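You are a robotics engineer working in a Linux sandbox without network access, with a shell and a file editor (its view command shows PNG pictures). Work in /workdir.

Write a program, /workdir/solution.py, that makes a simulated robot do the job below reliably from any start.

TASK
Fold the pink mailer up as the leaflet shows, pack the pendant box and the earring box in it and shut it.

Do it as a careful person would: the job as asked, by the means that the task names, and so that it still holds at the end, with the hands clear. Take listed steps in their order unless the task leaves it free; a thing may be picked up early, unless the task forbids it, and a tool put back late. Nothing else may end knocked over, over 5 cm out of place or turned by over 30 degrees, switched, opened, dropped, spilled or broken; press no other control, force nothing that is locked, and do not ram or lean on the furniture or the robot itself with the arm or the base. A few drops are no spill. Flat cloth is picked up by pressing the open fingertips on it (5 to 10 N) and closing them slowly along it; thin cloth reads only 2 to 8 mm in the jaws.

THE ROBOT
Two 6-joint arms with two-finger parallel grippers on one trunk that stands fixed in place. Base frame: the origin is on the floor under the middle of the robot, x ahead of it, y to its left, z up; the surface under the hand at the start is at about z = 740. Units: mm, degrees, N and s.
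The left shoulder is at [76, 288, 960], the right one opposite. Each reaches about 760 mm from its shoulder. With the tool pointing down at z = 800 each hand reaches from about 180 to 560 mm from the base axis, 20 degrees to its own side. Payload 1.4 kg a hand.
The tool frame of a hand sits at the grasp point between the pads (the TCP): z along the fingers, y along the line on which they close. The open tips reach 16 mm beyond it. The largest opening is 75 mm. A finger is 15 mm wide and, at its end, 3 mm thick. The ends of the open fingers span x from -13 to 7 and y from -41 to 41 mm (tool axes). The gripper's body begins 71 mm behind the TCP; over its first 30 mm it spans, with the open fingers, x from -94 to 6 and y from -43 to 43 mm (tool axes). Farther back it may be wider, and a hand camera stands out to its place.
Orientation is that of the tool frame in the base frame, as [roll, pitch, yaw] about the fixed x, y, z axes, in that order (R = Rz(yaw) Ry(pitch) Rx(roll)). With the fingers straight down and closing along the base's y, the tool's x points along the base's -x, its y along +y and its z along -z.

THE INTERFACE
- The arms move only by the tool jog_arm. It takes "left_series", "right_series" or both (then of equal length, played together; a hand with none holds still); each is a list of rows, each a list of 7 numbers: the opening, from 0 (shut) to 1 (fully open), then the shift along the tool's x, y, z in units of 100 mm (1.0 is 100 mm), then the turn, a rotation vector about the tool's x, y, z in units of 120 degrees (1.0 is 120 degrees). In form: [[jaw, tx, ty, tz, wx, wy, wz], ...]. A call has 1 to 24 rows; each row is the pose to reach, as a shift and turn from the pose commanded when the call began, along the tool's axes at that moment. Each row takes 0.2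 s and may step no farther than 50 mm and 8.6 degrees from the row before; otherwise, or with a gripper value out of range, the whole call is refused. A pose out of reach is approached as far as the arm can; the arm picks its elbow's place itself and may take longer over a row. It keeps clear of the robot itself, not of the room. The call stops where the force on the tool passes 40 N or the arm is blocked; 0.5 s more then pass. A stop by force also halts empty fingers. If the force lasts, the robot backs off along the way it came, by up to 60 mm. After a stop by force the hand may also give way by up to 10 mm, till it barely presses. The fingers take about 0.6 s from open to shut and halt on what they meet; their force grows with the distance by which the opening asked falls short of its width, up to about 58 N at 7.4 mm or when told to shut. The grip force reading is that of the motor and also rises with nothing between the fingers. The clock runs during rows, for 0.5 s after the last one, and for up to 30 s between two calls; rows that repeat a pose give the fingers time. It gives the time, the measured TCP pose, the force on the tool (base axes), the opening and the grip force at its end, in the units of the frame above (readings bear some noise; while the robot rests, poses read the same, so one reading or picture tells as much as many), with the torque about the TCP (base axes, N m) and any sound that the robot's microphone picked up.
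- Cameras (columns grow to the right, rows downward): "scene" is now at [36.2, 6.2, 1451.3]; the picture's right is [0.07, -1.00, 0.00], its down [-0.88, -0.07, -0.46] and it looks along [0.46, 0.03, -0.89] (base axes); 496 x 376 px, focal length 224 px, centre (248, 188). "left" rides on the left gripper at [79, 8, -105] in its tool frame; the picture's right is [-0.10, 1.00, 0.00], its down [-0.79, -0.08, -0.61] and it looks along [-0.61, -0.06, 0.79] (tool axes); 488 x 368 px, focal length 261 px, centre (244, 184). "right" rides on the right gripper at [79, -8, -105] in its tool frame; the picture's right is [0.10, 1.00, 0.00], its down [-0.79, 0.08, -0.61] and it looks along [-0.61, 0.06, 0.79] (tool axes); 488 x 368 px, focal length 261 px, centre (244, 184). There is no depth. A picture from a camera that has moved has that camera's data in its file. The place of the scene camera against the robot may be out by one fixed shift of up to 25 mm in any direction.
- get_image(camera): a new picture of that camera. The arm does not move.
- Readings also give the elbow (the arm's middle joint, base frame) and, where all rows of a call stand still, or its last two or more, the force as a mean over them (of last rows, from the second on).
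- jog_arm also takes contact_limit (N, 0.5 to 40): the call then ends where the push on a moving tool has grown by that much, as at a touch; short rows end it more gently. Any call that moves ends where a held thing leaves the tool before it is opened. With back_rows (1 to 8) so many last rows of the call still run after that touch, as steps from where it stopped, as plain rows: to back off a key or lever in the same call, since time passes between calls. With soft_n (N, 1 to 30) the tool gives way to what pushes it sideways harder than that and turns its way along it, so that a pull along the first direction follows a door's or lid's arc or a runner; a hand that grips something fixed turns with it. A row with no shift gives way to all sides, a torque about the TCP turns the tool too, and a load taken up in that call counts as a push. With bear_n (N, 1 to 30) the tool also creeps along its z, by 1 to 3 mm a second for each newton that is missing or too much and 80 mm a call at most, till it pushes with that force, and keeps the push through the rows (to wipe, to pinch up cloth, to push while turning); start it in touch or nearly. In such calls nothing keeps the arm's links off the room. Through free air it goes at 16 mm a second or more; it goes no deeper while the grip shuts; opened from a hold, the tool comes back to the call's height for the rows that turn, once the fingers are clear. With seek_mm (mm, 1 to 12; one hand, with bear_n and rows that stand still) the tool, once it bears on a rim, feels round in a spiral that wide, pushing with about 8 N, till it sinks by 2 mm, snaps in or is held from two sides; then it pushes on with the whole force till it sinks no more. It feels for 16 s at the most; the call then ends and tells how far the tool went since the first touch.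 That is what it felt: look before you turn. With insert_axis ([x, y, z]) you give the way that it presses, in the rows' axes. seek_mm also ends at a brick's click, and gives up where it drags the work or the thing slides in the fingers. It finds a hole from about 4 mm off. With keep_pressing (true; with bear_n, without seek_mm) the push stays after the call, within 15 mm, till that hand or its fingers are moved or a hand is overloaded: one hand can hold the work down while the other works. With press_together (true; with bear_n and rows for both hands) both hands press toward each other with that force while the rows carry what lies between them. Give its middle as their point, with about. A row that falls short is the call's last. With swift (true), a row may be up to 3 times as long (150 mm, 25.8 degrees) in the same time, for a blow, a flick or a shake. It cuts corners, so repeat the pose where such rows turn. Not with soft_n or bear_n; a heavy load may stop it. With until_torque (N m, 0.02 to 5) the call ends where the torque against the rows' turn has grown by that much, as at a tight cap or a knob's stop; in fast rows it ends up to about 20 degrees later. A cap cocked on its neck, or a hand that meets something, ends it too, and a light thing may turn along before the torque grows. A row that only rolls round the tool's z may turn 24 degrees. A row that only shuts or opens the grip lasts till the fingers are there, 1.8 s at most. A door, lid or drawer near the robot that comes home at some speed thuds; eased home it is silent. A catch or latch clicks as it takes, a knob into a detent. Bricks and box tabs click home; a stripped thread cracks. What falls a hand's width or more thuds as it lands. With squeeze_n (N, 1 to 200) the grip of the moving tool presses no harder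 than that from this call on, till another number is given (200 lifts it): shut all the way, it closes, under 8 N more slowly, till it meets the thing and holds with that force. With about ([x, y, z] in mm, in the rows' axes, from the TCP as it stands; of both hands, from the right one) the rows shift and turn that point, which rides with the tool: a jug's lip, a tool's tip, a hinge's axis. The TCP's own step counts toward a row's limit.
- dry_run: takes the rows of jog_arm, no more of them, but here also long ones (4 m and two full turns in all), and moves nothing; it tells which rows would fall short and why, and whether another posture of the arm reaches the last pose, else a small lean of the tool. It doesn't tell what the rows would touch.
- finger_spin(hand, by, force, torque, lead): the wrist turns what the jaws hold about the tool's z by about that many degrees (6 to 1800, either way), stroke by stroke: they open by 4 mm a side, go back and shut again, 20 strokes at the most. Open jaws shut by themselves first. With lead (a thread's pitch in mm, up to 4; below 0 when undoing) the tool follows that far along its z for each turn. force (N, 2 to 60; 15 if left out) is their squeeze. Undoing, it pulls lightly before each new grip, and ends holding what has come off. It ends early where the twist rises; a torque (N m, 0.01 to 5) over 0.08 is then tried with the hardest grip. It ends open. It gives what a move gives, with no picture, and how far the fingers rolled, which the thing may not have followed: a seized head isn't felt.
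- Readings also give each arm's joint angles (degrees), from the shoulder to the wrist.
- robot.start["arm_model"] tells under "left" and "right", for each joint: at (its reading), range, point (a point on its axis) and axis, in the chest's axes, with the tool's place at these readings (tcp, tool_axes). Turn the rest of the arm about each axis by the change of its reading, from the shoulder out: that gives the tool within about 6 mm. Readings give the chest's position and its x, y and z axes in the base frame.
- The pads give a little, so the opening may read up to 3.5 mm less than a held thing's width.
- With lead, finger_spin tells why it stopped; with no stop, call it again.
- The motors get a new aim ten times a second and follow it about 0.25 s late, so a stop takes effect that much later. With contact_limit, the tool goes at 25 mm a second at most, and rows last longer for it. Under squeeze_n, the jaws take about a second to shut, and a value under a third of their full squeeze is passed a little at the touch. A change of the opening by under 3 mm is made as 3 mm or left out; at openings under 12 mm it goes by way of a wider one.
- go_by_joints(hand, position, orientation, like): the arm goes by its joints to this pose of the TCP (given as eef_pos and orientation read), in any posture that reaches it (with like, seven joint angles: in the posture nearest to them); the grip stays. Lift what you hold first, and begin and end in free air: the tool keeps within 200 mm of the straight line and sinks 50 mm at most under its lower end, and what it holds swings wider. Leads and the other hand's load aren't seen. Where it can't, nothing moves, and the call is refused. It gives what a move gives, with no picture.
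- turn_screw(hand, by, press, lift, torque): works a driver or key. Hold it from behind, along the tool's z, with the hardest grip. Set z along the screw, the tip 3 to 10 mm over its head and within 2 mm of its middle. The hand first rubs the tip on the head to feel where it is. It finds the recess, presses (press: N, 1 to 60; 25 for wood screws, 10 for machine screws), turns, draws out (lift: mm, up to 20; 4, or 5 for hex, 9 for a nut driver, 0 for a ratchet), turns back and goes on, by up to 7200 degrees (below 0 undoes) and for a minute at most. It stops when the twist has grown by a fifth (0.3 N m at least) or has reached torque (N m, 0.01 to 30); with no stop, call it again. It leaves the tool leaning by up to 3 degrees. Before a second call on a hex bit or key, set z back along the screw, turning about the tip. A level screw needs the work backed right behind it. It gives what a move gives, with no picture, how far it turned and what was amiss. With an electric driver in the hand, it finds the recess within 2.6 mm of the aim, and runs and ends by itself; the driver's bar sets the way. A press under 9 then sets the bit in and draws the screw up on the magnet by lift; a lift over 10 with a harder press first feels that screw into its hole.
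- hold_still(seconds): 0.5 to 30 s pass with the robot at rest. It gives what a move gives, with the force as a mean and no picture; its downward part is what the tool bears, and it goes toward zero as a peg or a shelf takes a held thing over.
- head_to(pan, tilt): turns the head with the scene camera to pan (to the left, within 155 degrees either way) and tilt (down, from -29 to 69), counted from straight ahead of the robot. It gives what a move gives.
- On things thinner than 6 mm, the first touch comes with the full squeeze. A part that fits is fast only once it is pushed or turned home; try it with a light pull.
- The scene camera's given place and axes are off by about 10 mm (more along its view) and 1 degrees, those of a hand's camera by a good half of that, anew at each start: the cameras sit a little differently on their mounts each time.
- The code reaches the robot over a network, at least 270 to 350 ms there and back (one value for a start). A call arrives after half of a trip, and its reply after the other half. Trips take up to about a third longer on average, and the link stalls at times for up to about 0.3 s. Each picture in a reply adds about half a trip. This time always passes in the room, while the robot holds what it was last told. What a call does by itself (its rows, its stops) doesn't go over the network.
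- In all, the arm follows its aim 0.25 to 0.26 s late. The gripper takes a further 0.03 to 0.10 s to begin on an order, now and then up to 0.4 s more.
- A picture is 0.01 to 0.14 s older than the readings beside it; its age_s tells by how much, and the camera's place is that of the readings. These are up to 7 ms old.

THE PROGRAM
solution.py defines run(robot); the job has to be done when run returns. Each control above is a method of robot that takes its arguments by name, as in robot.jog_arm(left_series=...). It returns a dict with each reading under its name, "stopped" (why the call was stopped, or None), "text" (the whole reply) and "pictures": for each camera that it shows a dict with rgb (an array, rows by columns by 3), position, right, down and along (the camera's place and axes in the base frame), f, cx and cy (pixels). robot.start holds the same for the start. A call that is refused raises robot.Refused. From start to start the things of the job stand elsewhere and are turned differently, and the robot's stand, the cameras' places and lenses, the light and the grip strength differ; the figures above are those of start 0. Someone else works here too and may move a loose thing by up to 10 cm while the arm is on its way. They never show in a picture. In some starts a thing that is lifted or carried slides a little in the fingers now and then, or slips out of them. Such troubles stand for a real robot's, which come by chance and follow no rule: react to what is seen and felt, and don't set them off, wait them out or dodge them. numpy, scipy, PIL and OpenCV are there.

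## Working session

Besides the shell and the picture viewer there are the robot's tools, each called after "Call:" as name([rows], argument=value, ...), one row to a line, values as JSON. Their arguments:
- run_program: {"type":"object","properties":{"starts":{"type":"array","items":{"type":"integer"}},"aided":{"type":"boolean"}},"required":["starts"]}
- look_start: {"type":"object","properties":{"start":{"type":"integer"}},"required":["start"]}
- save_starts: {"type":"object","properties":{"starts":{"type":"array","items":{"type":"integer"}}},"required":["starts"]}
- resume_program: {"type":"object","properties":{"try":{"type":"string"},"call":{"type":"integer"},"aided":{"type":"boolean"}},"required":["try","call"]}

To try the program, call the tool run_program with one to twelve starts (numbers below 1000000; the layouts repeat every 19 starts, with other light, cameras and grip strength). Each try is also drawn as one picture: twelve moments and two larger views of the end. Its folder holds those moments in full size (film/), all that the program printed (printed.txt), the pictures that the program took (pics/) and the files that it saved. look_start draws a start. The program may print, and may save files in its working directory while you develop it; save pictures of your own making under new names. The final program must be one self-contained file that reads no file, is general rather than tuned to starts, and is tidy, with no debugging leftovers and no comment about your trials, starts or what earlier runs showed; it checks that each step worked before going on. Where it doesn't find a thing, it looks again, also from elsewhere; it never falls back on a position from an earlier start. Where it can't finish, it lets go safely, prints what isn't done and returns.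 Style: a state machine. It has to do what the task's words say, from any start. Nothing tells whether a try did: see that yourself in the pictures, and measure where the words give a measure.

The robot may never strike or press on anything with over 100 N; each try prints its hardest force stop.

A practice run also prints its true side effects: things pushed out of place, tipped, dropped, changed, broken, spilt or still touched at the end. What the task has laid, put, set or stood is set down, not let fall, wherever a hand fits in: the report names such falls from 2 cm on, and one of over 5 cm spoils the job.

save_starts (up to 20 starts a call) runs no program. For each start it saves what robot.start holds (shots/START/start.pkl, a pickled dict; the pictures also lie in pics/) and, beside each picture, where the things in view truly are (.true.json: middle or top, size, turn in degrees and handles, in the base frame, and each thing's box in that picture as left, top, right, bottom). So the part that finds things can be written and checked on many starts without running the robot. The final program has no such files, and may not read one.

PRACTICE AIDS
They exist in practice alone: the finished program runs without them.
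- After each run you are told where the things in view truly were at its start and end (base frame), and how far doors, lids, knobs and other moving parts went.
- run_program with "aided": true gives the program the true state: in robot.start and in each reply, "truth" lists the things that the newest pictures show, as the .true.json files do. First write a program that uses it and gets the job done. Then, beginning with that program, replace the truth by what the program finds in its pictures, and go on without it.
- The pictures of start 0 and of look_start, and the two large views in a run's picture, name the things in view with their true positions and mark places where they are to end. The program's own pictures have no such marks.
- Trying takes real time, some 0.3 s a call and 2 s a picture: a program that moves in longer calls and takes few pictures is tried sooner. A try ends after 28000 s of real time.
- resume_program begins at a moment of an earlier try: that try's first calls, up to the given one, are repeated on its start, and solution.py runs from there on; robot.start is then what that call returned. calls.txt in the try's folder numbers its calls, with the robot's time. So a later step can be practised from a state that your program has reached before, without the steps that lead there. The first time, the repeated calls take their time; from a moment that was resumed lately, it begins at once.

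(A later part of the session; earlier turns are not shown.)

```bash
cd /workdir && sed -n 230,443p dev/xlib.py
```

```text
            under = replace(s.on(h, x, 0, 0, 0, 46, 52, 44, 0, 1), force=0 * EZ).moved(8 * EZ)
            aims = [under.moved(28 * k * EY), under]
            aims += [s.on(h, x, front * sh, o, phi, 44, out, 26, .8, 1) for o, phi, out, sh in ((12, 22, 52, 0), (30, 24, 50, .3), (50, 24, 44, .6), (70, 24, 36, 1), (90, 26, 30, 1), (90, 55, 26, 1))]
            options.append(aims)
        o = s.arms[g]
        aims = s.best(h, options, names + [f'{h} front ear', f'{h} back ear'], o.outline(o.q, 0))
        s.travel(h, aims[0].moved(20 * EZ)); s.move(**{h: aims[:1]}); s.settle(h, 2)
        held = s.now(g); s.move(least=3, **{g: [held, held.moved(22 * EZ)]}); s.settle(g, 2); s.show(g); s.peek(h, tag='lifted')
        s.move(step=8, **{h: aims[1:2]}); s.look_held(h)
        s.move(least=3, **{g: [held, replace(held, force=-press * EZ)]}); s.show(g); s.see({}, (h, g))
        s.move(step=10, **{h: aims[2:]}); s.look_held(h)
        s.move(step=12, **{h: [replace(a, force=0 * EZ) for a in (aims[-2], aims[-3], aims[-3].drawn_back(45))]})
    def drag(s, h, x, y, yaw):
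        if s.arms[OTHER[h]].tip()[0][2] < 930: s.park(OTHER[h])
        aim = s.now(h); start = s.mailer
        s.move(least=3, **{h: [aim, aim.moved(10 * EZ)]})
        s.move(step=12, **{h: [s.carried(aim.moved(10 * EZ), Mailer(*p)) for p in np.linspace([start.x, start.y, start.yaw], [x, y, yaw], 5)[1:]]})
        s.mailer = Mailer(x, y, yaw, start.folds); s.move(least=3, **{h: [aim, replace(aim, force=-12 * EZ)]}); s.show(h)
    def pack(s, h, name, y):
        s.robot.get_image(camera='scene'); t = next(t for t in s.robot.truth if t['name'] == name); w = t['size'][0]
        centre = s.mailer.local(vec(*t['centre'][:2], t['centre'][2] - 9)); options = []
        for quarter, lean in itertools.product(range(0, 4, 1 if w == t['size'][1] else 2), (26, 32, 38)):
            axes = tool(180, lean, 180); spin = turn((t['yaw'] + 90 + 90 * quarter - s.mailer.yaw) * EZ); point = corner(axes, -EZ) * EX
            put = Aim(vec(6, y, CARD + 3.5), axes, w + 4, point=point)
            options.append([Aim(centre + spin @ vec(-5, 0, 3.5), spin @ axes, OPEN, point=point), put.moved((-6, 0, 80)), put.moved(-5 * EX)])
        take, over, put = s.best(h, options)
        s.travel(h, take.moved(50 * EZ)); s.move(**{h: [take.moved(22 * EZ)]}); s.settle(h, 1.5); s.move(step=6, **{h: [take]}); s.settle(h, 1.5)
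        print('grip', s.grip(h, 0, 20)); s.show(h)
        s.move(step=8, **{h: [take.moved(40 * EZ, jaw=0)]})
        s.arms[h].load = 50; s.travel(h, over.moved((-25, 0, 45), jaw=0)); s.arms[h].load = 0; s.move(**{h: [over.moved(0 * EZ, jaw=0)]}); s.settle(h, 1.5); s.look_held(h)
        s.move(step=8, **{h: [put.moved(8 * EZ, jaw=0)]}); s.settle(h, 1.5); s.move(least=3, **{h: [replace(put, jaw=0, force=-2 * EZ)]}); s.show(h)
        s.grip(h, put.jaw + 2, 200); s.move(step=8, **{h: [replace(over, jaw=put.jaw + 2)]}); s.see({}, (h, 'scene')); t = s.T[name]; print(name, s.mailer.local(np.array(t['centre'])), t['yaw'], t['tilt'])
    def wing(s, h, squeeze=20):
        k = SIDE[h]; name = f'{h} lid wing'; o = s.arms[OTHER[h]]; options = []; w0 = s.mailer.folds[name]
        for lean, cam in itertools.product((46, 54, 62, 70), (-90,)):
            axes = tool(cam, lean, 90 * k); front = -np.sign(axes[0, 1]); aims = []
            for a, jaw, f in ((w0 - 28, 74, 0), (w0, 74, 0), (30, 74, 1.8), (60, 74, 1.9), (85, 74, 2), (105, 74, 2.1), (125, 66, 2.2)):
                m = s.mark_on(name, a, (166, k * (WING_HINGE + 38)), 0)
                aims.append(Aim(m.place, axes, jaw, f * m.way, vec(2, front * (jaw / 2 + np.interp(a, [0, 60, 110], [6, 2, 0])), 0)))
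            aims.append(Aim(s.mailer.place('lid', (168, k * 44, 4)), axes, 50, point=vec(2, 0, 0)))
            options.append(aims)
        aims = s.best(h, options, [name, 'lid'], o.outline(o.q, o.jaw))
        s.travel(h, aims[0]); s.settle(h, 2.5); s.move(step=7, **{h: aims[1:5]}); s.look_held(h); s.move(step=7, **{h: aims[5:]}); s.look_held(h)
        s.grip(h, 0, squeeze); s.look_held(h); return aims
    def leave_wing(s, h, aims):
        k = SIDE[h]; s.move(least=2, **{h: [replace(aims[-1], jaw=0)]}); s.grip(h, 66, 200)
        s.move(step=8, **{h: [replace(a, force=0 * EZ) for a in aims[-2:-5:-1]] + [aims[-4].drawn_back(50, force=0 * EZ)]}); s.see({f'{h} lid wing': 92}, (h, 'scene'))
    def tuck(s, h, most=108):
        k = SIDE[h]; marks = [s.mark_on('tuck flap', a, (266, k * 10), 250) for a in (0, *np.linspace(22, most, 6))]; marks[0] = marks[0].ahead()
        aims = s.stroke(h, marks, ['tuck flap']); s.travel(h, aims[0]); s.settle(h, 2.5); s.follow(h, aims[1:]); s.peek('scene', tag='held')
        s.move(step=14, **{h: [replace(a, force=(0, 0, 0)) for a in aims[-2:1:-1]] + [aims[2].moved(-8 * marks[2].way, force=(0, 0, 0))]}); s.see({'tuck flap': 58}, (h, 'scene'))
    def rim(s, h, press=20):
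        k = SIDE[h]; options = []
        for lean, cam in itertools.product((32, 40, 48), (90, -90)):
            options.append([Aim(vec(-5, k * 89, 66), tool(cam, lean, 90 * k), 50, -press * EZ, vec(2, 0, 0))])
        swept = np.concatenate([s.mailer.folded({'lid': a}).outline(['lid', 'tuck flap']) for a in (0, 25, 50)])
        a = replace(s.best(h, options, [n for n in PANELS if n.startswith(h) and 'wing' not in n], swept - [0, 0, 0, 40])[0], force=0 * EZ)
        s.travel(h, a.moved((0, 15 * k, 25))); s.move(**{h: [a.moved(8 * EZ)]}); s.settle(h, 1.5); s.move(least=3, **{h: [replace(a, force=-f * EZ) for f in (3, press)]}); s.show(h); return a
    def shut(s, h, r=35):
        k = SIDE[h]; l0, t0 = s.mailer.folds['lid'], s.mailer.folds['tuck flap']; marks = []
        for l, t in ((l0, t0), (l0 + 10, t0 + 14), (25, 92), (38, 108), (50, 118), (60, 118), (68, 114), (74, 108)):
            m = s.mailer.folded({'lid': l, 'tuck flap': t}); axes, shift = m.frames()['tuck flap']
            normal = 230 / r * np.interp(t, [t0, 108], [.3, 1]) * (t > t0); along = (170 * min(1, (l - l0) / 13) - normal * (r + 105 * cos(t))) / (105 * sin(t))
            marks.append(Mark(m, shift + axes @ vec(TUCK_HINGE + r, -k * 45, 0), axes[:, 2], normal)); marks[-1].along = along * axes[:, 0]
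        along = [m.along for m in marks]; marks[0] = marks[0].ahead()
        aims = [replace(a, force=a.force + t) for a, t in zip(s.stroke(h, marks, ['tuck flap', 'lid', 'front wall']), along)]
        s.travel(h, aims[0]); s.settle(h, 2.5)
        for a in (aims[1:4], aims[4:5], aims[5:]): s.follow(h, a); s.peek(h, 'scene', tag='held')
        s.move(step=6, **{h: [aims[-1].moved(-20 * EX, force=0 * EZ)]}); s.see({'lid': 68, 'tuck flap': 105}, (h, 'scene'))
    def press_lid(s, h):
        k = SIDE[h]; l0 = s.mailer.folds['lid']
        marks = [s.mark_on('lid', a, (205, k * 10), 0) for a in (l0, (l0 + 90) / 2, 91)]; marks = [marks[0].ahead(12), replace(marks[1], force=3), replace(marks[2], force=8)]
        aims = s.stroke(h, marks, ['lid', 'tuck flap']); s.push(h, marks, aims, 0); s.see({'lid': 88}, (h, 'scene'))

class V(W):
    def tuck(s, h, most=135, r=30, depth=22):
        k = SIDE[h]; name = 'tuck flap'; o = s.arms[OTHER[h]]; options = []; t0 = s.mailer.folds[name]
        axes, shift = s.mailer.frames()[name]
        for skew, flip in itertools.product((0, 12, 24, 36), (1, -1)):
            z = vec(-sin(skew), -k * cos(skew), 0); y = flip * EZ
            a = Aim(shift + axes @ vec(TUCK_HINGE + r, k * (72.8 - depth), 1.5), axes @ np.column_stack([np.cross(y, z), y, z]), 30, point=vec(0, 0, 0))
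            options.append([a.drawn_back(depth + 20), a] + [replace(s.riding(a, name, {}, {name: t}), jaw=0) for t in np.linspace(t0, most, 10)[1:]])
        aims = s.best(h, options, [name, 'lid', f'{h} lid wing'], o.outline(o.q, o.jaw))
        s.travel(h, aims[0]); s.settle(h, 2); s.move(step=8, **{h: aims[1:2]}); s.grip(h, 0, 200); s.look_held(h)
        s.move(step=12, **{h: aims[2:7]}); s.show(h); s.peek('scene', tag='held')
        s.move(step=12, **{h: aims[7:]}); s.show(h); s.peek('scene', h, tag='held')
        s.move(step=12, **{h: aims[-2:-6:-1]}); s.move(least=3, **{h: [replace(aims[-5], jaw=30), aims[-5].drawn_back(depth + 25, jaw=30)]}); s.see({name: 65}, ('scene', h))
    def press_lid(s, h, last=91, force=8):
        k = SIDE[h]; l0 = s.mailer.folds['lid']
        marks = [s.mark_on('lid', a, (205, k * 10), 190) for a in (l0, *np.linspace(l0 + 13, last, 4))]; marks = [marks[0].ahead(12)] + marks[1:-1] + [replace(marks[-1], force=force)]
        aims = s.stroke(h, marks, ['lid', 'tuck flap']); s.push(h, marks, aims, 1); s.see({'lid': 50}, (h, 'scene'))
    def span(s, l, t, rb, rf, y, side, tilt, press=0):
        m = s.mailer.folded({'lid': l, 'tuck flap': t}); b, f = m.place('lid', (TUCK_HINGE - rb, y, 0)), m.place('tuck flap', (TUCK_HINGE + rf, y, 0)); d = b - f
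        axes = turn(-atan2(d[2], d[0]) * EY) @ tool(side, abs(tilt), 90 * np.sign(tilt))
        return Aim((b + f) / 2, axes, norm(d), press * m.frames()['lid'][0][:, 2], corner(axes, turn(-atan2(d[2], d[0]) * EY) @ -EZ) * EX)
    def shut(s, h, rb=42, rf=32):
        k = SIDE[h]; o = s.arms[OTHER[h]]; l0, t0 = s.mailer.folds['lid'], s.mailer.folds['tuck flap']; options = []
        for side, tilt, y in itertools.product((90, -90), (0, 12, 24, 36), (0, 20)):
            g = lambda l, t, p=0: s.span(l, t, rb, rf, k * y, side, k * tilt, p)
            options.append([g(l0, t0).drawn_back(35), g(l0 + 2, t0), g(l0 + 1, (t0 + 115) / 2), g(l0, 116), g(60, 116, 1.5), g(72, 114, 1.8)])
        aims = s.best(h, options, ['lid', 'tuck flap'], o.outline(o.q, o.jaw)); print([a.jaw for a in aims])
        s.travel(h, aims[0]); s.settle(h, 2); s.move(step=6, **{h: aims[1:2]}); s.look_held(h)
        for a in aims[2:]: s.move(step=3, least=5, **{h: [a]}); s.show(h); s.peek(h, 'scene', tag='held')
        s.move(least=4, **{h: [replace(aims[-1], jaw=aims[-1].jaw + 14)]}); s.look_held(h)
        s.move(step=8, **{h: [aims[-1].drawn_back(45, jaw=aims[-1].jaw + 14, force=0 * EZ)]}); s.see({'lid': 68, 'tuck flap': 105}, (h, 'scene'))
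    def rim(s, h, press=16):
        k = SIDE[h]; options = []
        for cam, lean in ((-90, 32), (-90, 40), (-90, 48), (90, 48)):
            axes = tool(cam * k, lean, 90 * k)
            options.append([Aim(vec(-5, k * 86, 66), axes, 50, vec(0, -k, -press), corner(axes, -EZ) * EX)])
        swept = np.concatenate([s.mailer.folded({'lid': a}).outline(['lid', 'tuck flap']) for a in (0, 25, 50)])
        a = replace(s.best(h, options, [n for n in PANELS if n.startswith(h) and 'wing' not in n], swept - [0, 0, 0, 40])[0], force=0 * EZ)
        s.travel(h, a.moved((0, 15 * k, 25))); s.move(**{h: [a.moved(8 * EZ)]}); s.settle(h, 1.2); s.move(least=3, **{h: [replace(a, force=f) for f in (-3 * EZ, vec(0, -k, -press))]}); s.look_held(h); return a
    def rim(s, h, press=16, jaw=10):
        k = SIDE[h]; options = []
        for lean, x in itertools.product((52, 58), (-15, 0)):
            axes = tool(180, lean, 90 * k)
            options.append([Aim(vec(x, k * (89.5 - jaw * cos(lean)), 66), axes, jaw, vec(0, -3 * k, -press), vec(2, np.sign(axes[2, 1]) * jaw / 2, 0))])
        a = replace(s.best(h, options, PANELS)[0], force=0 * EZ)
        s.travel(h, a.moved((0, 22 * k, 10))); s.move(**{h: [a.moved((0, 10 * k, 4))]}); s.settle(h, 1.2)
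        s.move(step=4, least=3, **{h: [a.moved((0, -3 * k, 4)), a.moved((0, -3 * k, 0), force=vec(0, -.5 * k, -3)), a.moved((0, -3 * k, 0), force=vec(0, -3 * k, -press))]}); s.show(h); s.see({}, (h, 'scene')); s.show(h); return a
    def span(s, l, t, rb, rf, y, side, tilt, press=0, push=0):
        m = s.mailer.folded({'lid': l, 'tuck flap': t}); b, f = m.place('lid', (TUCK_HINGE - rb, y, 0)), m.place('tuck flap', (TUCK_HINGE + rf, y, 0)); d = b - f
        axes = turn(-atan2(d[2], d[0]) * EY) @ tool(side, abs(tilt), 90 * np.sign(tilt)); lid = m.frames()['lid'][0]
        return Aim((b + f) / 2, axes, norm(d), press * lid[:, 2] - push * lid[:, 0], corner(axes, turn(-atan2(d[2], d[0]) * EY) @ -EZ) * EX)
    def shut(s, h, rf=30):
        k = SIDE[h]; o = s.arms[OTHER[h]]; l0, t0 = s.mailer.folds['lid'], s.mailer.folds['tuck flap']; options = []
        for side, tilt, y in itertools.product((90, -90), (0, 12, 24, 36), (0, 20)):
            g = lambda l, t, rb, p=0, q=0: s.span(l, t, rb, rf, k * y, side, k * tilt, p, q)
            options.append([g(l0, t0, 42).drawn_back(35), g(l0 + 2, t0, 42), g(l0 + 1, (t0 + 115) / 2, 37, 0, 2), g(l0, 124, 30, 0, 2.5), g(58, 124, 30, 1.2, 2), g(70, 124, 30, 1.6, 1)])
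        aims = s.best(h, options, ['lid', 'tuck flap'], o.outline(o.q, o.jaw)); print([round(a.jaw) for a in aims])
        s.travel(h, aims[0]); s.settle(h, 2); s.move(step=6, **{h: aims[1:2]}); s.grip(h, aims[1].jaw, 15); s.look_held(h)
        for a in aims[2:]: s.move(step=3, least=5, **{h: [a]}); s.show(h); s.peek(h, 'scene', tag='held')
        s.move(least=4, **{h: [replace(aims[-1], jaw=aims[-1].jaw + 20)]}); s.look_held(h)
        s.move(step=8, **{h: [aims[-1].drawn_back(45, jaw=aims[-1].jaw + 20, force=0 * EZ)]}); s.see({'lid': 68, 'tuck flap': 105}, (h, 'scene'))
    def lower_lid(s, h):
        k = SIDE[h]; l0 = s.mailer.folds['lid']
        marks = [s.mark_on('lid', a, (262, k * 10), 190, 'tuck flap') for a in (l0, *np.linspace(l0 + 13, 86, 5))]; marks[0] = marks[0].ahead(12)
        aims = s.stroke(h, marks, ['lid', 'tuck flap']); s.push(h, marks, aims, 2); s.see({'lid': 47}, (h, 'scene'))
    def anvil(s, h, rf=32):
        k = SIDE[h]; o = s.arms[OTHER[h]]; l0, t0 = s.mailer.folds['lid'], s.mailer.folds['tuck flap']; options = []
        for side, tilt, y in itertools.product((90, -90), (0, 12, 24, 36), (0, 20)):
            g = lambda l, t, rb, p=0, q=0: s.span(l, t, rb, rf, k * y, side, k * tilt, p, q)
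            flat = g(90, 0, 40); front = flat.point - np.sign(flat.axes[0, 1]) * flat.jaw / 2 * EY
            def on(l, f): m = s.mark_on('lid', l, (TUCK_HINGE + rf, k * y), 0, 'tuck flap'); return replace(flat, place=m.place, force=f * m.way, point=front)
            aims = [on(l0 - 10, 0), on(l0 + 2, 0), on(60, 1), on(75, 1.3), on(90, 2)]
            aims += [g(90, 0, 40, 14), g(88, 30, 40, 14), g(85, 54, 40, 12), g(80, 76, 38, 7, 2), g(72, 92, 36, 2, 3), g(60, 110, 33, 0, 3), g(49, 126, 30, 0, 2.5), g(58, 126, 30, 1.2, 2), g(70, 124, 30, 1.6, 1)]
            options.append(aims)
        keep = s.mailer; s.mailer = keep.folded({'lid': 90}); aims = s.best(h, options, ['lid', 'tuck flap'], o.outline(o.q, o.jaw)); s.mailer = keep; print([round(a.jaw) for a in aims])
        s.travel(h, aims[0]); s.settle(h, 2); s.grip(h, aims[0].jaw, 30); s.move(step=8, **{h: aims[1:5]}); s.look_held(h)
        for a in aims[5:]: s.move(step=4, least=4, **{h: [a]}); s.show(h); s.peek(h, tag='held')
        s.move(least=4, **{h: [replace(aims[-1], jaw=aims[-1].jaw + 20)]}); s.look_held(h)
        s.move(step=8, **{h: [aims[-1].drawn_back(45, jaw=aims[-1].jaw + 20, force=0 * EZ)]}); s.see({'lid': 68, 'tuck flap': 105}, (h, 'scene'))
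    def tuck(s, h, most=105, back=-25, r=33, depth=26):
        k = SIDE[h]; name = 'tuck flap'; o = s.arms[OTHER[h]]; options = []; t0, l0 = s.mailer.folds[name], s.mailer.folds['lid']
        axes, shift = s.mailer.frames()[name]
        for skew, flip in itertools.product((24, 32, 40, 48, 56), (1, -1)):
            z = vec(-sin(skew), -k * cos(skew), 0); y = flip * EZ
            a = Aim(shift + axes @ vec(TUCK_HINGE + r, k * (72.8 - depth), 1.5), axes @ np.column_stack([np.cross(y, z), y, z]), 30, point=vec(0, 0, 0))
            def ride(l, t, f): return replace(s.riding(a, name, {}, {name: t, 'lid': l}), jaw=0, force=-f * s.mailer.folded({'lid': l}).frames()['lid'][0][:, 2])
            options.append([a.drawn_back(depth + 20), a] + [ride(l0 + (back - l0) * u, t0 + (most - t0) * u, 3.5 * min(1, .3 + 2 * u)) for u in np.linspace(0, 1, 8)[1:]] + [ride(-15, 70, 1), ride(-8, 42, 0)])
        aims = s.best(h, options, [name, 'lid', f'{h} lid wing'], o.outline(o.q, o.jaw))
        s.travel(h, aims[0]); s.settle(h, 2); s.move(step=8, **{h: aims[1:2]}); s.grip(h, 0, 200); s.look_held(h)
        s.move(step=12, **{h: aims[2:-2]}); s.show(h); s.peek('scene', h, tag='held')
        s.move(step=12, **{h: aims[-2:]}); s.move(least=3, **{h: [replace(aims[-1], jaw=30), aims[-1].drawn_back(depth + 25, jaw=30)]}); s.see({name: 42, 'lid': -8}, ('scene', h))
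    def shut(s, h, rf=30):
        k = SIDE[h]; o = s.arms[OTHER[h]]; l0, t0 = s.mailer.folds['lid'], s.mailer.folds['tuck flap']; options = []; l1 = max(l0 + 3, 86 - t0 / 2)
        for side, tilt, y in itertools.product((90, -90), (0, 12, 24, 36), (0, 20)):
            g = lambda l, t, rb, p=0, q=0: s.span(l, t, rb, rf, k * y, side, k * tilt, p, q)
            flat = g(l1, t0 + 5, 44, 1); front = flat.point - np.sign(flat.axes[0, 1]) * flat.jaw / 2 * EY
            def on(l): return replace(flat, place=s.mark_on('lid', l, (TUCK_HINGE + rf, k * y), 0, 'tuck flap').place, force=0 * EZ, point=front)
            options.append([on(l0 - 12), on(l0), flat, g((l1 + 50) / 2, 88, 37, .5, 2), g(49, 124, 30, 0, 2.5), g(58, 124, 30, 1.2, 2), g(70, 124, 30, 1.6, 1)])
        keep = s.mailer; s.mailer = keep.folded({'lid': 75}); aims = s.best(h, options, ['lid', 'tuck flap'], o.outline(o.q, o.jaw)); s.mailer = keep; print([round(a.jaw) for a in aims])
        s.travel(h, aims[0]); s.settle(h, 2); s.move(step=6, **{h: aims[1:3]}); s.grip(h, aims[1].jaw, 15); s.look_held(h)
        for a in aims[3:]: s.move(step=3, least=5, **{h: [a]}); s.show(h); s.peek(h, tag='held')
        s.move(least=4, **{h: [replace(aims[-1], jaw=aims[-1].jaw + 20)]}); s.look_held(h)
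        s.move(step=8, **{h: [aims[-1].drawn_back(45, jaw=aims[-1].jaw + 20, force=0 * EZ)]}); s.see({'lid': 68, 'tuck flap': 105}, (h, 'scene'))
    def wing(s, h, squeeze=20):
        k = SIDE[h]; name = f'{h} lid wing'; o = s.arms[OTHER[h]]; options = []; w0 = s.mailer.folds[name]; keep = s.mailer; l0 = keep.folds['lid']
        for lean, cam, spin in itertools.product((38, 46, 54, 62), (-90,), (0, -15, 15)):
            axes = turn(spin * k * EZ) @ tool(cam, lean, 90 * k); front = -np.sign(axes[0, 1]); aims = []
            for a, jaw, f, l in ((w0 - 28, 74, 0, 0), (w0, 74, 0, 0), (20, 74, 1.8, 6), (42, 74, 1.8, 6), (64, 74, 1.9, 4), (85, 74, 2, 1), (105, 74, 2.1, 0), (125, 66, 2.2, -2)):
                s.mailer = keep.folded({'lid': l0 + l}); m = s.mark_on(name, a, (168, k * (WING_HINGE + 40)), 0); s.mailer = keep
                aims.append(Aim(m.place, axes, jaw, f * m.way, vec(2, front * (jaw / 2 + np.interp(a, [0, 60, 110], [6, 2, 0])), 0)))
            aims.append(Aim(s.mailer.place('lid', (168, k * 44, 4)), tool(cam, lean, 90 * k), 50, point=vec(2, 0, 0)))
            options.append(aims)
        aims = s.best(h, options, [name, 'lid'], o.outline(o.q, o.jaw))
        s.travel(h, aims[0]); s.settle(h, 2.5); s.drive(h, aims[1:6]); s.look_held(h); s.drive(h, aims[6:]); s.look_held(h)
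        s.grip(h, 0, squeeze); s.look_held(h); return aims
    def tuck(s, h, most=138, back=-33, r=33, depth=26):
        k = SIDE[h]; name = 'tuck flap'; o = s.arms[OTHER[h]]; options = []; t0, l0 = s.mailer.folds[name], s.mailer.folds['lid']
        axes, shift = s.mailer.frames()[name]; skews = list(itertools.product((0, 8, 16, 24, 32), (1, -1)))
        for skew, flip in skews:
            z = vec(-sin(skew), -k * cos(skew), 0); y = flip * EZ
            a = Aim(shift + axes @ vec(TUCK_HINGE + r, k * (72.8 - depth), 1.5), axes @ np.column_stack([np.cross(y, z), y, z]), 30, point=vec(0, 0, 0))
            def ride(l, t, f): return replace(s.riding(a, name, {}, {name: t, 'lid': l}), jaw=0, force=-f * s.mailer.folded({'lid': l}).frames()['lid'][0][:, 2])
            options.append([a.drawn_back(depth + 20), a] + [ride(l0 + (back - l0) * u, t0 + (most - t0) * u, 4.5 * min(1, .3 + 1.5 * u)) for u in np.linspace(0, 1, 10)[1:]] + [ride(-20, 95, 1.5), ride(-10, 58, 0)])
        aims = s.best(h, options, [name], o.outline(o.q, o.jaw))
        s.travel(h, aims[0]); s.settle(h, 2); s.move(step=8, **{h: aims[1:2]}); s.grip(h, 0, 200); s.look_held(h)
        s.move(step=12, **{h: aims[2:-2]}); s.show(h); s.peek('scene', h, tag='held')
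        s.move(step=12, **{h: aims[-2:]}); s.move(least=3, **{h: [replace(aims[-1], jaw=30), aims[-1].drawn_back(depth + 25, jaw=30)]}); s.see({name: 58, 'lid': -4}, ('scene', h))
    def wing(s, h, squeeze=20):
        k = SIDE[h]; name = f'{h} lid wing'; o = s.arms[OTHER[h]]; options = []; w0 = s.mailer.folds[name]; keep = s.mailer; l0 = keep.folds['lid']
        for lean, cam, spin in itertools.product((38, 46, 54, 62, 70, 78), (-90, 90), (0, -15, 15)):
            axes = turn(spin * k * EZ) @ tool(cam, lean, 90 * k); front = -np.sign(axes[0, 1]); aims = []
            for a, jaw, f, l in ((w0 - 28, 74, 0, 0), (w0, 74, 0, 0), (20, 74, 1.8, 6), (42, 74, 1.8, 6), (64, 74, 1.9, 4), (85, 74, 2, 1), (105, 74, 2.1, 0), (125, 66, 2.2, -2)):
                s.mailer = keep.folded({'lid': l0 + l}); m = s.mark_on(name, a, (168, k * (WING_HINGE + 40)), 0); s.mailer = keep
                aims.append(Aim(m.place, axes, jaw, f * m.way, vec(2, front * (jaw / 2 + np.interp(a, [0, 60, 110], [6, 2, 0])), 0)))
            aims.append(Aim(s.mailer.place('lid', (166, k * 46, 4)), tool(cam, lean, 90 * k), 50, point=vec(2, 0, 0)))
            aims.append(replace(aims[-1], jaw=6))
            options.append(aims)
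        aims = s.best(h, options, [name, 'lid'], o.outline(o.q, o.jaw))[:-1]
        s.travel(h, aims[0]); s.settle(h, 2.5); s.drive(h, aims[1:6]); s.look_held(h); s.drive(h, aims[6:]); s.look_held(h)
        s.grip(h, 0, squeeze); s.look_held(h); return aims
```

```bash
cd /workdir && for f in x3 x7 x8 x9 y1 harness mk t7; do echo "#### $f"; cat dev/$f.py; done; cat dev/o.sh
```

```text
#### x3
class X(Strokes, Dev2):
    def lift(s, h, wing, edge, wall, force, squeeze, places, skews, twists, depth=25):
        k = SIDE[h]; options = []
        def folds(a): return {wing: 40, wall: a, **({'lid': 6 * min(1, a / 13)} if wall == 'back wall' else {})}
        def ride(aim, a, twist):
            r = s.riding(aim, wing, {wing: 40}, folds(a))
            return replace(r, jaw=0, axes=r.axes @ turn(twist * a / 90 * EY), force=force * s.mailer.folded(folds(a)).frames()[wing][0][:, 2])
        for skew, twist in itertools.product(skews, twists):
            aims = s.scoop(wing, edge, depth, 40, tool(180, 50, 90 * k) @ turn(skew * EY))
            options.append(aims + [ride(aims[-1], a, twist) for a in (13, 30, 50, 70, 96)])
        aims = s.best(h, options, [wing])
        card = np.concatenate([s.standing(s.mailer.folded({wall: a})) for a in (60, 98)])
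        hold = s.hold(OTHER[h], s.holding(OTHER[h], places, card, s.swept(h, aims[2::2])))
        s.slip_under(h, aims[:4]); s.grip(h, 0, squeeze); s.look_held(h)
        s.move(step=10, **{h: aims[4:7]}); s.show(h); s.peek(h, 'scene')
        s.move(step=10, **{h: aims[7:]}); s.show(h); s.peek(h, 'scene')
        rest = replace(aims[6], force=(0, 0, 0))
        s.move(**{h: [replace(aims[7], force=(0, 0, 0)), rest]}); s.move(least=3, **{h: [replace(rest, jaw=40), rest.drawn_back(50, jaw=40)]})
        s.let_go(OTHER[h], hold)
    def clasp(s, h):
        k = SIDE[h]; options = []; up = s.mailer.folded({'front wall': 90})
        for y, lean, cam in itertools.product((25, 35, 45), (0, 10, 20, 30, 40), (90, -90)):
            axes = tool(cam, lean, 90 * k); way = np.sign(axes[0, 1]); tip = corner(axes, -EZ) * EX
            options.append([Aim(vec(x, k * y, CARD), axes, jaw, point=tip + way * jaw / 2 * EY) for x, jaw in ((-48, 66), (-51, 3))])
        others = balls(s.mailer.world(sheet(vec(-100, 0, 60), 200 * EX, 200 * EZ, 20)), -10)
        wide, shut = s.best(h, options, ['front wall'], others)
        s.travel(h, wide.moved(70 * EZ)); s.move(**{h: [wide.moved(5 * EZ)]}); s.settle(h, 2)
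        s.move(least=3, **{h: [replace(wide, force=-4 * EZ)]}); s.show(h)
        s.move(step=2.5, **{h: [replace(shut, force=-4 * EZ)]}); s.grip(h, 0, 40); s.show(h)
        s.move(least=3, **{h: [replace(shut, jaw=0, force=-16 * EZ)]}); s.show(h)
    def now(s, h):
        tip, axes = s.arms[h].tip(s.arms[h].target)
        return Aim(s.mailer.local(tip), s.mailer.axes.T @ axes, s.arms[h].jaw)
    def drag(s, h, x, y, yaw):
        aim = s.now(h); off = s.where(h) - aim.place; start = s.mailer; aim = aim.moved(off * [1, 1, 0])
        s.move(least=2, **{h: [replace(aim, force=-2 * EZ)]})
        s.move(step=10, **{h: [s.carried(replace(aim, force=-2 * EZ), Mailer(*p)) for p in np.linspace([start.x, start.y, start.yaw], [x, y, yaw], 5)[1:]]})
        s.mailer = Mailer(x, y, yaw, start.folds); s.move(least=3, **{h: [replace(aim, force=-16 * EZ)]}); s.show(h)
    def on(s, h, x, front, o, phi, r, out, jaw, force, finger):
        k = SIDE[h]; names = [f'{h} {n}' for n in ('outer wall', 'wall top', 'inner wall')]
        axes, shift = s.mailer.folded(dict(zip(names, (o, phi / 2, phi / 2)))).frames()[names[2]]
        return Aim(shift + axes @ vec(x, k * (INNER_HINGE + r), 0), turn(-k * out * EX) @ tool(180, front, 180), jaw, force * axes[:, 2], vec(2, finger * k * jaw / 2, 0))
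    def raise_wall(s, h):
        k = SIDE[h]; names = [f'{h} {n}' for n in ('outer wall', 'wall top', 'inner wall')]; options = []
        for x, front in itertools.product((-10, 0), (20, 26, 32, 38)):
            aims = s.scoop(names[2], (x, k * WALL_END), 20, 20, tool(180, 52, 90 * k))[:2]
            aims += [s.on(h, x, front * sh, o, phi, 44, out, 26, .8, 1) for o, phi, out, sh in ((0, 18, 52, 0), (12, 22, 52, 0), (30, 24, 50, .3), (50, 24, 44, .6), (70, 24, 36, 1), (90, 26, 30, 1), (90, 55, 26, 1))]
            options.append(aims)
        o = s.arms[OTHER[h]]
        aims = s.best(h, options, names + [f'{h} front ear', f'{h} back ear'], o.outline(o.q, 0))
        s.slip_under(h, aims[:4]); s.look_held(h)
        s.move(step=10, **{h: aims[4:]}); s.look_held(h)
        s.move(step=12, **{h: [replace(a, force=0 * EZ) for a in (aims[-2], aims[-3], aims[-3].drawn_back(45))]})
    def roll(s, h):
        k = SIDE[h]; names = [f'{h} {n}' for n in ('outer wall', 'wall top', 'inner wall')]; options = []
        o0, phi0 = s.mailer.folds[names[0]], s.mailer.folds[names[1]] + s.mailer.folds[names[2]]
        for x, front in itertools.product((-10, 0), (30, 36)):
            aims = [s.on(h, x, front, o, phi, 42, out, 74, f, -1) for o, phi, out, f in ((o0 - 12, phi0, 20, 0), (o0 + 10, phi0, 20, .8), (90, phi0 + 12, 15, 1), (90, 65, 8, 1.7), (90, 90, 0, 2), (90, 112, 0, 2), (90, 135, 0, 2))]
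            aims += [Aim(vec(x, k * 84.5, 26), tool(180, front, 180), 70, point=vec(2, 0, 0))]
            options.append(aims)
        o = s.arms[OTHER[h]]
        aims = s.best(h, options, names + [f'{h} front ear', f'{h} back ear'], o.outline(o.q, 0))
        s.travel(h, aims[0]); s.move(step=8, **{h: aims[1:5]}); s.look_held(h)
        s.move(step=6, **{h: aims[5:]}); s.look_held(h)
        s.grip(h, 0, 16); s.look_held(h)
        s.mailer = s.mailer.folded(dict.fromkeys(names, 90))
    def both_ears(s, h):
        k = SIDE[h]; o = s.arms[OTHER[h]]; options = []; b0 = s.mailer.folds['back wall']; keep = s.mailer
        def top(name, wall, angle, r):
            hgt = np.interp(r, [0, 25.6, 50.3], [115.2, 113.6, 99.3]) * (1 if 'back' in name else -1)
            return keep.folded({wall: angle, name: 90}).place(name, (hgt, k * (EAR_HINGE + r), 1.5))
        def aim(b, rf, rb, lean, **kw):
            f, p = top(f'{h} front ear', 'front wall', 92, rf), top(f'{h} back ear', 'back wall', b, rb); d = p - f
            return Aim((f + p) / 2, turn(-atan2(d[2], d[0]) * EY) @ tool(90 * k, lean, 90 * k), norm(d) - 4, point=vec(6, 0, -13), **kw)
        for rf, rb, lean in itertools.product((10, 20, 30, 40), (30, 36), (50, 56, 62)):
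            options.append([aim(b0, rf, rb, lean), aim(85, rf, rb, lean), aim(93, rf, rb, lean)])
        s.mailer = keep.folded({'back wall': 92})
        aims = s.best(h, options, [f'{h} front ear', f'{h} back ear', 'front wall'], o.outline(o.q, 0)); s.mailer = keep
        print([a.jaw for a in aims])
        s.travel(h, aims[0].moved(25 * EZ)); s.move(**{h: [aims[0].moved(5 * EZ)]}); s.settle(h, 1.5)
        s.move(least=3, **{h: [replace(aims[0], force=-7 * EZ)]}); s.look_held(h)
        s.move(step=1.5, **{h: [replace(a, force=-10 * EZ) for a in aims[1:]]}); s.look_held(h)
        s.move(least=3, **{h: [replace(aims[-1], force=-18 * EZ)]}); s.look_held(h)
    def push(s, h, marks, aims, rest, more=()):
        s.travel(h, aims[0]); s.settle(h, 2.5)
        s.move(step=7, **{h: aims[1:]}); s.show(h); s.peek(h, 'scene', tag='held')
        for f in more:
            s.move(least=3, **{h: [replace(aims[-1], force=f * marks[-1].way)]}); s.show(h); s.peek(h, 'scene', tag=f'held {f}')
        s.move(step=14, **{h: [replace(a, force=(0, 0, 0)) for a in aims[-2:rest:-1]] + [aims[rest].moved(-8 * marks[rest].way, force=(0, 0, 0))]})
def body(s):
    go = [not MARK]
    def stage(name):
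        if not go[0]: go[0] = name == MARK; return False
        stage.last = name; return True
    if stage('p1'):
        s.begin(); s.carry(305, 240, 0, (78, 135)); s.see(); s.mark('p1')
    if stage('wing'):
        s.park(Rr)
        s.hook(L, [(180, 131.3)], 90); s.see({'left lid wing': 11}, (L, 'scene')); s.mark('wing')
    if stage('b1'):
        s.park(L); s.lift(L, 'left lid wing', (180, 131.3), 'back wall', 2, 5, [(x, y) for x in (-50, -35) for y in (-45, -20, 0)], (-35, -25, -15, -5), (30, 45, 60, 75)); s.see({'back wall': 48, 'left lid wing': 18}, (L, Rr, 'scene')); s.park(L); s.mark('b1')
    if stage('b2'):
        b = s.mailer.folds['back wall']; assert b > 25
        wall = lambda a: np.interp(a, [130, 160], [140, 500])
        marks = [s.mark_on('back wall', a, p, wall(a), 'lid') for a, p in ((b, (175, 68)), (b + 15, (170, 65)), (75, (150, 55)), (95, (125, 40)), (115, (108, 30)), (135, (108, 25)), (157, (108, 25)))]
        marks[0] = marks[0].ahead(); aims = s.plan(L, marks, ['lid', 'back wall', 'left lid wing', 'left back ear'])
        hold = s.hold(Rr, s.holding(Rr, [(0, -y) for y in (175, 185)], np.concatenate([s.standing(m.mailer) for m in marks]), s.swept(L, aims)))
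        s.push(L, marks, aims, 1, (12, 15)); s.mailer = s.mailer.folded({'back wall': 87}); s.park(L); s.let_go(Rr, hold); s.park(Rr); s.see(cams=('scene', L)); s.mark('b2')
    if stage('p2'):
        s.carry(420, 240, 0, (0, WALL_END)); s.see(); s.mark('p2')
    if stage('w1'):
        s.park(Rr); s.hook(L, [(0, -WALL_END), (-28.5, -222)], -90); s.see({'right inner wall': 6}, (L, 'scene')); s.mark('w1')
    if stage('f1'):
        s.hook(L, [(-80, -135)], -90); s.see({'right front ear': 11}, (L, 'scene')); s.mark('f1')
    if stage('f2'):
        assert s.mailer.folds['right front ear'] > 6
        s.park(L); s.lift(Rr, 'right front ear', (-104, -130), 'front wall', 4, 20, [(x, y) for x in (-5, 5) for y in (45, 20, 0)], (-30, -15, 0), (-30, -45, -60, -75), 35)
        s.see({'front wall': 45, 'right front ear': 18}, (L, Rr, 'scene')); s.park(L); s.park(Rr); s.mark('f2')
    if stage('clasp'):
        s.clasp(L); s.see({'front wall': 90}, (L, 'scene')); s.mark('clasp')
    if stage('ears'):
        for n, x in (('right back ear', 73), ('right front ear', -80)):
            b = s.mailer.folds[n]
            marks = [s.mark_on(n, a, (x, -124), 35) for a in (b, *np.linspace(b + 15, 164, 10))]
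            marks[0] = marks[0].ahead(); aims = s.plan(Rr, marks, [n], s.arms[L].outline(s.arms[L].q, 0))
            s.push(Rr, marks, aims, -6); s.see({n: 85}, (Rr, 'scene'))
        s.park(Rr); s.mark('ears')
    if stage('e'):
        s.both_ears(Rr); s.see({'back wall': 91}, (Rr, 'scene'))
        a = s.now(L); s.move(least=2, left=[a]); s.grip(L, 24, 200); s.move(left=[a.moved(70 * EZ, jaw=24)]); s.park(L); s.see({}, (Rr, 'scene')); s.mark('e')
def run(robot): launch(robot, X, body)
#### x7
def body(s):
    go = [MARK in ('', FIRST)]
    def stage(name):
        if not go[0]: go[0] = name == MARK; return False
        if name == STOP: go[0] = False; globals()['MARK'] = 'never'
        return go[0]
    if stage('b3'):
        s.overfold(L, 'back wall', [(150, 60), (130, 45), (112, 35)] + [(109, 25)] * 4, ['lid', 'back wall', 'left lid wing', 'left back ear'], [(x, -143) for x in (-10, 10)]); s.mark('b3')
    if stage('clasp'):
        s.clasp(L); s.see({'front wall': 89}, (L, 'scene')); s.mark('clasp')
    if stage('ears'):
        s.ears(Rr); s.mark('ears')
    if stage('nudge'):
        assert min(s.mailer.folds[f'right {k} ear'] for k in ('front', 'back')) > 75
        s.nudge(Rr, 'back wall'); s.mark('nudge')
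    if stage('raise'):
        s.raise_wall(Rr); s.see({}, (Rr, 'scene')); s.mark('raise')
    if stage('roll'):
        assert s.mailer.folds['right outer wall'] > 25
        s.roll(Rr); s.mark('roll')
FIRST, STOP = 'f2', ''
def run(robot): launch(robot, Z, body)
#### x8
def body(s):
    go = [MARK in ('', FIRST)]
    def stage(name):
        if not go[0]: go[0] = name == MARK; return False
        if name == STOP: go[0] = False; globals()['MARK'] = 'never'
        return go[0]
    if stage('latch'):
        s.latch(Rr); s.see(cams=(Rr,)); s.mark('latch')
    if stage('take'):
        s.take_wall(Rr); s.unhand(L); s.park(L); s.see(cams=('scene', L)); s.mark('take')
    if stage('wb'):
        s.wing_back(L); s.mark('wb')
    if stage('lears'):
        s.ears(L); s.mark('lears')
    if stage('p3'):
        s.drag(Rr, 380, 130, 0); s.see({}, (Rr, 'scene')); s.mark('p3')
    if stage('lraise'):
        s.raise_wall(L); s.see({'left outer wall': 46, 'left wall top': 11, 'left inner wall': 11}, (L, 'scene')); s.mark('lraise')
    if stage('lroll'):
        assert s.mailer.folds['left outer wall'] > 25
        s.roll(L); s.mark('lroll')
    if stage('llatch'):
        s.latch(L); s.park(L); s.unhand(Rr); s.park(Rr); s.see(cams=('scene', L, Rr)); s.mark('llatch')
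FIRST, STOP = 'roll', ''
def run(robot): launch(robot, W, body)
#### x9
def body(s):
    go = [MARK in ('', FIRST)]
    def stage(name):
        if not go[0]: go[0] = name == MARK; return False
        if name == STOP: go[0] = False; globals()['MARK'] = 'never'
        return go[0]
    if stage('tuck'):
        s.take_wall(L); s.tuck(Rr); s.mark('tuck')
    if stage('rwing'):
        a = s.wing(Rr); s.leave_wing(Rr, a); s.mark('rwing')
    if stage('lwing'):
        s.unhand(L); s.park(L); s.see(); s.rim(Rr); a = s.wing(L); s.leave_wing(L, a); s.mark('lwing')
    if stage('lid'):
        s.press_lid(L, 84, 1.9); s.show(Rr); s.mark('lid')
    if stage('shut'):
        s.shut(L); s.show(Rr); s.mark('shut')
    if stage('press'):
        s.press_lid(L); s.park(L); s.unhand(Rr, 20); s.park(Rr); s.see(); s.robot.hold_still(seconds=30); s.see(); s.mark('press')
FIRST, STOP = 'p4', ''
def run(robot): launch(robot, V, body)
#### y1
class D(Watch):
    def fit_errors(s, sightings):
        s.sightings = sightings; s.worst = super().fit_errors(sightings); return s.worst
def body(s):
    s.survey(); print('survey', brief(s.mailer), list(s.things))
    try: s.calibrate()
    finally:
        print('cal', brief(s.mailer), 'true', brief(true_mailer(s.robot.truth.values(), None)[0]), 'worst %.1f' % s.worst, 'pics', len(s.robot.log), 'edge', s.front_edge, 'scene', s.scene_error[0], rotvec(s.scene_error[1]))
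        for a in s.arms.values(): print(a.errors)
        save_mark(s, 'cal')
def run(robot): launch(robot, D, body)
#### harness
import pickle, base64, builtins, time, traceback
np.set_printoptions(precision=1, suppress=True, linewidth=200)
_out = None
def print(*a):
    global _out
    _out = _out or open('out.txt', 'w')
    _out.write(' '.join(' '.join(str(x) for x in a).replace('[ ', '[').split()) + '\n'); _out.flush()
def short(n): return ''.join(w[0] for w in n.replace('lid wing', 'wing').replace('lid','Lid').split())
class Proxy:
    def __init__(s, robot, calls): s.r, s.n, s.start, s.Refused, s.last, s.log, s.job, s.truth = robot, calls, robot.start, robot.Refused, robot.start, [], None, {}
    def __getattr__(s, name):
        def call(**k):
            r = getattr(s.r, name)(**k); s.n += 1
            if name == 'get_image':
                s.truth.update({t['name']: dict(t, n=s.n) for t in r.get('truth') or []}); p = dict(r['pictures'][k['camera']]); p['rgb'] = cv2.imencode('.png', p['rgb'])[1]
                s.log.append((s.n, k['camera'], p, {h: (a.q, a.opening, a.errors) for h, a in s.job.arms.items()}, r.get('truth'), s.job.mailer and (s.job.mailer.x, s.job.mailer.y, s.job.mailer.yaw, dict(s.job.mailer.folds))))
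            elif name != 'dry_run':
                s.last = r
                if r['stopped'] or 'short' in r['text']: print('  TEXT', s.n, r['stopped'], [l for l in r['text'].split('\n') if 'short' in l])
            return r
        return call
def true_mailer(truth, old):
    T = {t['name'].replace('pink mailer ', ''): t for t in truth}
    m = (old or Mailer(400, 100, 0)).folded({k: t['now'] for k, t in T.items() if 'now' in t})
    A, Bw = [], []
    MID = {'front wall': (-85.4, 0), 'back wall': (85.6, 0), 'lid': (169.6, 0), 'tuck flap': (251.5, 0)}
    for h, s in SIDE.items(): MID.update({h + ' front ear': (-84.1, s * 108.7), h + ' back ear': (84.1, s * 108.7), h + ' outer wall': (0, s * 119.8), h + ' wall top': (0, s * 154.7), h + ' inner wall': (0, s * 189.1)})
    for k, t in T.items():
        if k == 'pink mailer': A += [np.zeros(3)]; Bw += [t['centre']]
        elif k in MID and all(n in T or n == 'base' for n in (PANELS[k].parent, PANELS[PANELS[k].parent].parent or 'base')): A += [m.place(k, (*MID[k], 1.5))]; Bw += [t['centre']]
    if len(A) < 3: return m, T
    A, Bw = np.array(A)[:, :2], np.array(Bw)[:, :2]; a, b = A - A.mean(0), Bw - Bw.mean(0)
    yaw = atan2((a[:, 0] * b[:, 1] - a[:, 1] * b[:, 0]).sum(), (a * b).sum()); c = Bw.mean(0) - turn(yaw * EZ)[:2, :2] @ A.mean(0)
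    return replace(m, x=c[0], y=c[1], yaw=yaw), T
def brief(m): return f'{m.x:.1f} {m.y:.1f} {m.yaw:.1f} ' + ' '.join(f'{short(k)}={v:.0f}' for k, v in m.folds.items() if abs(v) > 1.5)
def save_mark(s, name):
    d = {k: v for k, v in s.__dict__.items() if k not in ('robot', 'arms', 'mailer', 'blocks')}
    d['_arms'] = {h: a.__dict__ for h, a in s.arms.items()}; d['_mailer'] = s.mailer and (s.mailer.x, s.mailer.y, s.mailer.yaw, s.mailer.folds); d['_n'] = s.robot.n
    d['_blocks'] = {k: b.__dict__ for k, b in s.blocks.items()}; d['_truth'] = s.robot.truth; d['_start'] = {h: {k: (v if k != 'rgb' else np.zeros((368, 488, 0))) for k, v in s.robot.start['pictures'][h].items()} for h in SIDE}
    pickle.dump(d, open(f'mark_{name}.pkl', 'wb'))
def restore(cls, p, d):
    job = cls(p); p.n = d.pop('_n'); p.truth = d.pop('_truth'); p.start = dict(p.start, pictures=d.pop('_start'))
    for h, v in d.pop('_arms').items(): job.arms[h].__dict__.update(v)
    m = d.pop('_mailer'); job.mailer = m and Mailer(*m); job.blocks = {k: Block(**b) for k, b in d.pop('_blocks').items()}; job.__dict__.update(d)
    return job
def launch(robot, cls, body):
    d = pickle.loads(base64.b64decode(STATE)) if STATE else None
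    if d and 'pictures' not in robot.start or d and not all(h in robot.start['pictures'] for h in SIDE): robot.start['pictures'] = d['_start']
    p = Proxy(robot, 0); job = restore(cls, p, d) if d else cls(p); p.job = job; t = time.process_time(); w = time.time()
    try: body(job)
    except Exception:
        print(traceback.format_exc()[-900:]); builtins.print('FAILED', traceback.format_exc()[-300:])
    finally: print(f'END cpu {time.process_time() - t:.0f} wall {time.time() - w:.0f} calls {p.n}'); pickle.dump(p.log, open('log.pkl', 'wb'))
#### mk
"""mk.py experiment [run mark]: builds solution.py; with a mark, for resuming."""
import sys,glob,base64,pickle,os
os.chdir('/workdir')
src=''.join(open(f).read() for f in sorted(glob.glob('src/[a-y]_*.py'))); state=''; mark=''
if len(sys.argv)>2:
    run=glob.glob(f'runs/{int(sys.argv[2]):03d}_*')[0]; mark=sys.argv[3]; b=open(f'{run}/mark_{mark}.pkl','rb').read(); state=base64.b64encode(b).decode(); print('resume',os.path.basename(run),'call',pickle.loads(b)['_n'])
open('solution.py','w').write(src+f'STATE={state!r}\nMARK={mark!r}\n'+open('dev/harness.py').read()+open(f'dev/{sys.argv[1]}.py').read())
#### t7
exec(open('/workdir/dev/vt.py').read())
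for n in (4,6,13,1):
    st=pickle.load(open(f'shots/{n}/start.pkl','rb')); arms={h:Arm(h,st) for h in SIDE}; t=time.time()
    T=json.load(open(f'shots/{n}/pics/000_scene.true.json'))['things']; m,TT=true_mailer(T,None)
    p=st['pictures']['scene']; v=View(p,*pose_of(p),[b for a in arms.values() for b in a.blockers(a.q,75)],(20,1),colour_cast(p))
    a,sc=find_mailer(v,Mailer(400,100,0),280,180); print(n,brief(m),'|',brief(a),sc,time.time()-t)
    refine(m,[v],{},(40,25,15,10,6,4,4)); L,sc=find_leaflet(v); print('  leaflet',L[0],sc,'edge',find_front_edge(v),time.time()-t)
    for name in SIZES:
        b,sc=find_block(v,Block(name,400,-150,0,0 if name=='board' else 8),330); tr=TT['order board' if name=='board' else name]; print('  ',name,np.array([b.x,b.y,b.yaw]),tr['centre'],tr['yaw'],round(sc,2),round(time.time()-t,1))
#!/bin/bash
cd /workdir; R=$(ls -d runs/* | sort -V | tail -1); cat $R/out.txt | grep -E "${1:-.}" | sed -E "s/ (${3:-xxx})=-?[0-9]+//g" | cut -c1-${2:-170}
```

```bash
cd /workdir && cat dev/vt.py | head -50; python3 -c "
import cv2,numpy as np
ims=[cv2.imread(f'shots/{n}/pics/000_scene.png') for n in (4,6,13,1,9,16)]
cv2.imwrite('v/a.png',np.vstack([np.hstack(ims[:3]),np.hstack(ims[3:])]))"
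```

```text
"""vision test helpers on logs"""
import glob,pickle,json,sys,time
exec(''.join(open(f).read() for f in sorted(glob.glob('/workdir/src/[a-d]_*.py'))))
np.set_printoptions(precision=1,suppress=True,linewidth=200)
def short(n): return ''.join(w[0] for w in n.replace('lid wing', 'wing').replace('lid','Lid').split())
def brief(m): return f'{m.x:.1f} {m.y:.1f} {m.yaw:.1f} ' + ' '.join(f'{short(k)}={v:.0f}' for k, v in m.folds.items() if abs(v) > 1.5)
src=open('/workdir/old/harness.py').read(); exec(src[src.index('def true_mailer'):src.index('def brief')])
def pose_of(p): return np.array(p['position'],float),Rotation.from_matrix(np.column_stack([p[k] for k in ('right','down','along')])).as_matrix()
def decode(p):
    p=dict(p)
    if p['rgb'].ndim<3: p['rgb']=cv2.imdecode(p['rgb'],1)
    return p
def draw(v,m,rgb,zoom=1,reach=3):
    im=cv2.resize(rgb[...,::-1],None,fx=zoom,fy=zoom,interpolation=cv2.INTER_CUBIC); b=cv2.resize(v.blocked,None,fx=zoom,fy=zoom,interpolation=0)>0
    im[b]=im[b]*.7+[50,30,0]; e=v.edges(m)
    if len(e.panel):
        o,f=v.offsets(e,reach)
        for u,fr,ok in zip(e.pixels,e.free,f): cv2.circle(im,tuple(np.round((u+.5)*zoom-.5).astype(int)),1,((0,255,0) if fr else (255,255,0)) if ok else (0,0,255),-1)
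    return im
def montage(ims,path='/workdir/v/a.png',c=3,size=(488,368)):
    ims=[cv2.resize(i,size,interpolation=cv2.INTER_AREA) for i in ims]
    while len(ims)%c: ims.append(0*ims[0])
    cv2.imwrite(path,np.vstack([np.hstack(ims[i:i+c]) for i in range(0,len(ims),c)]))
```

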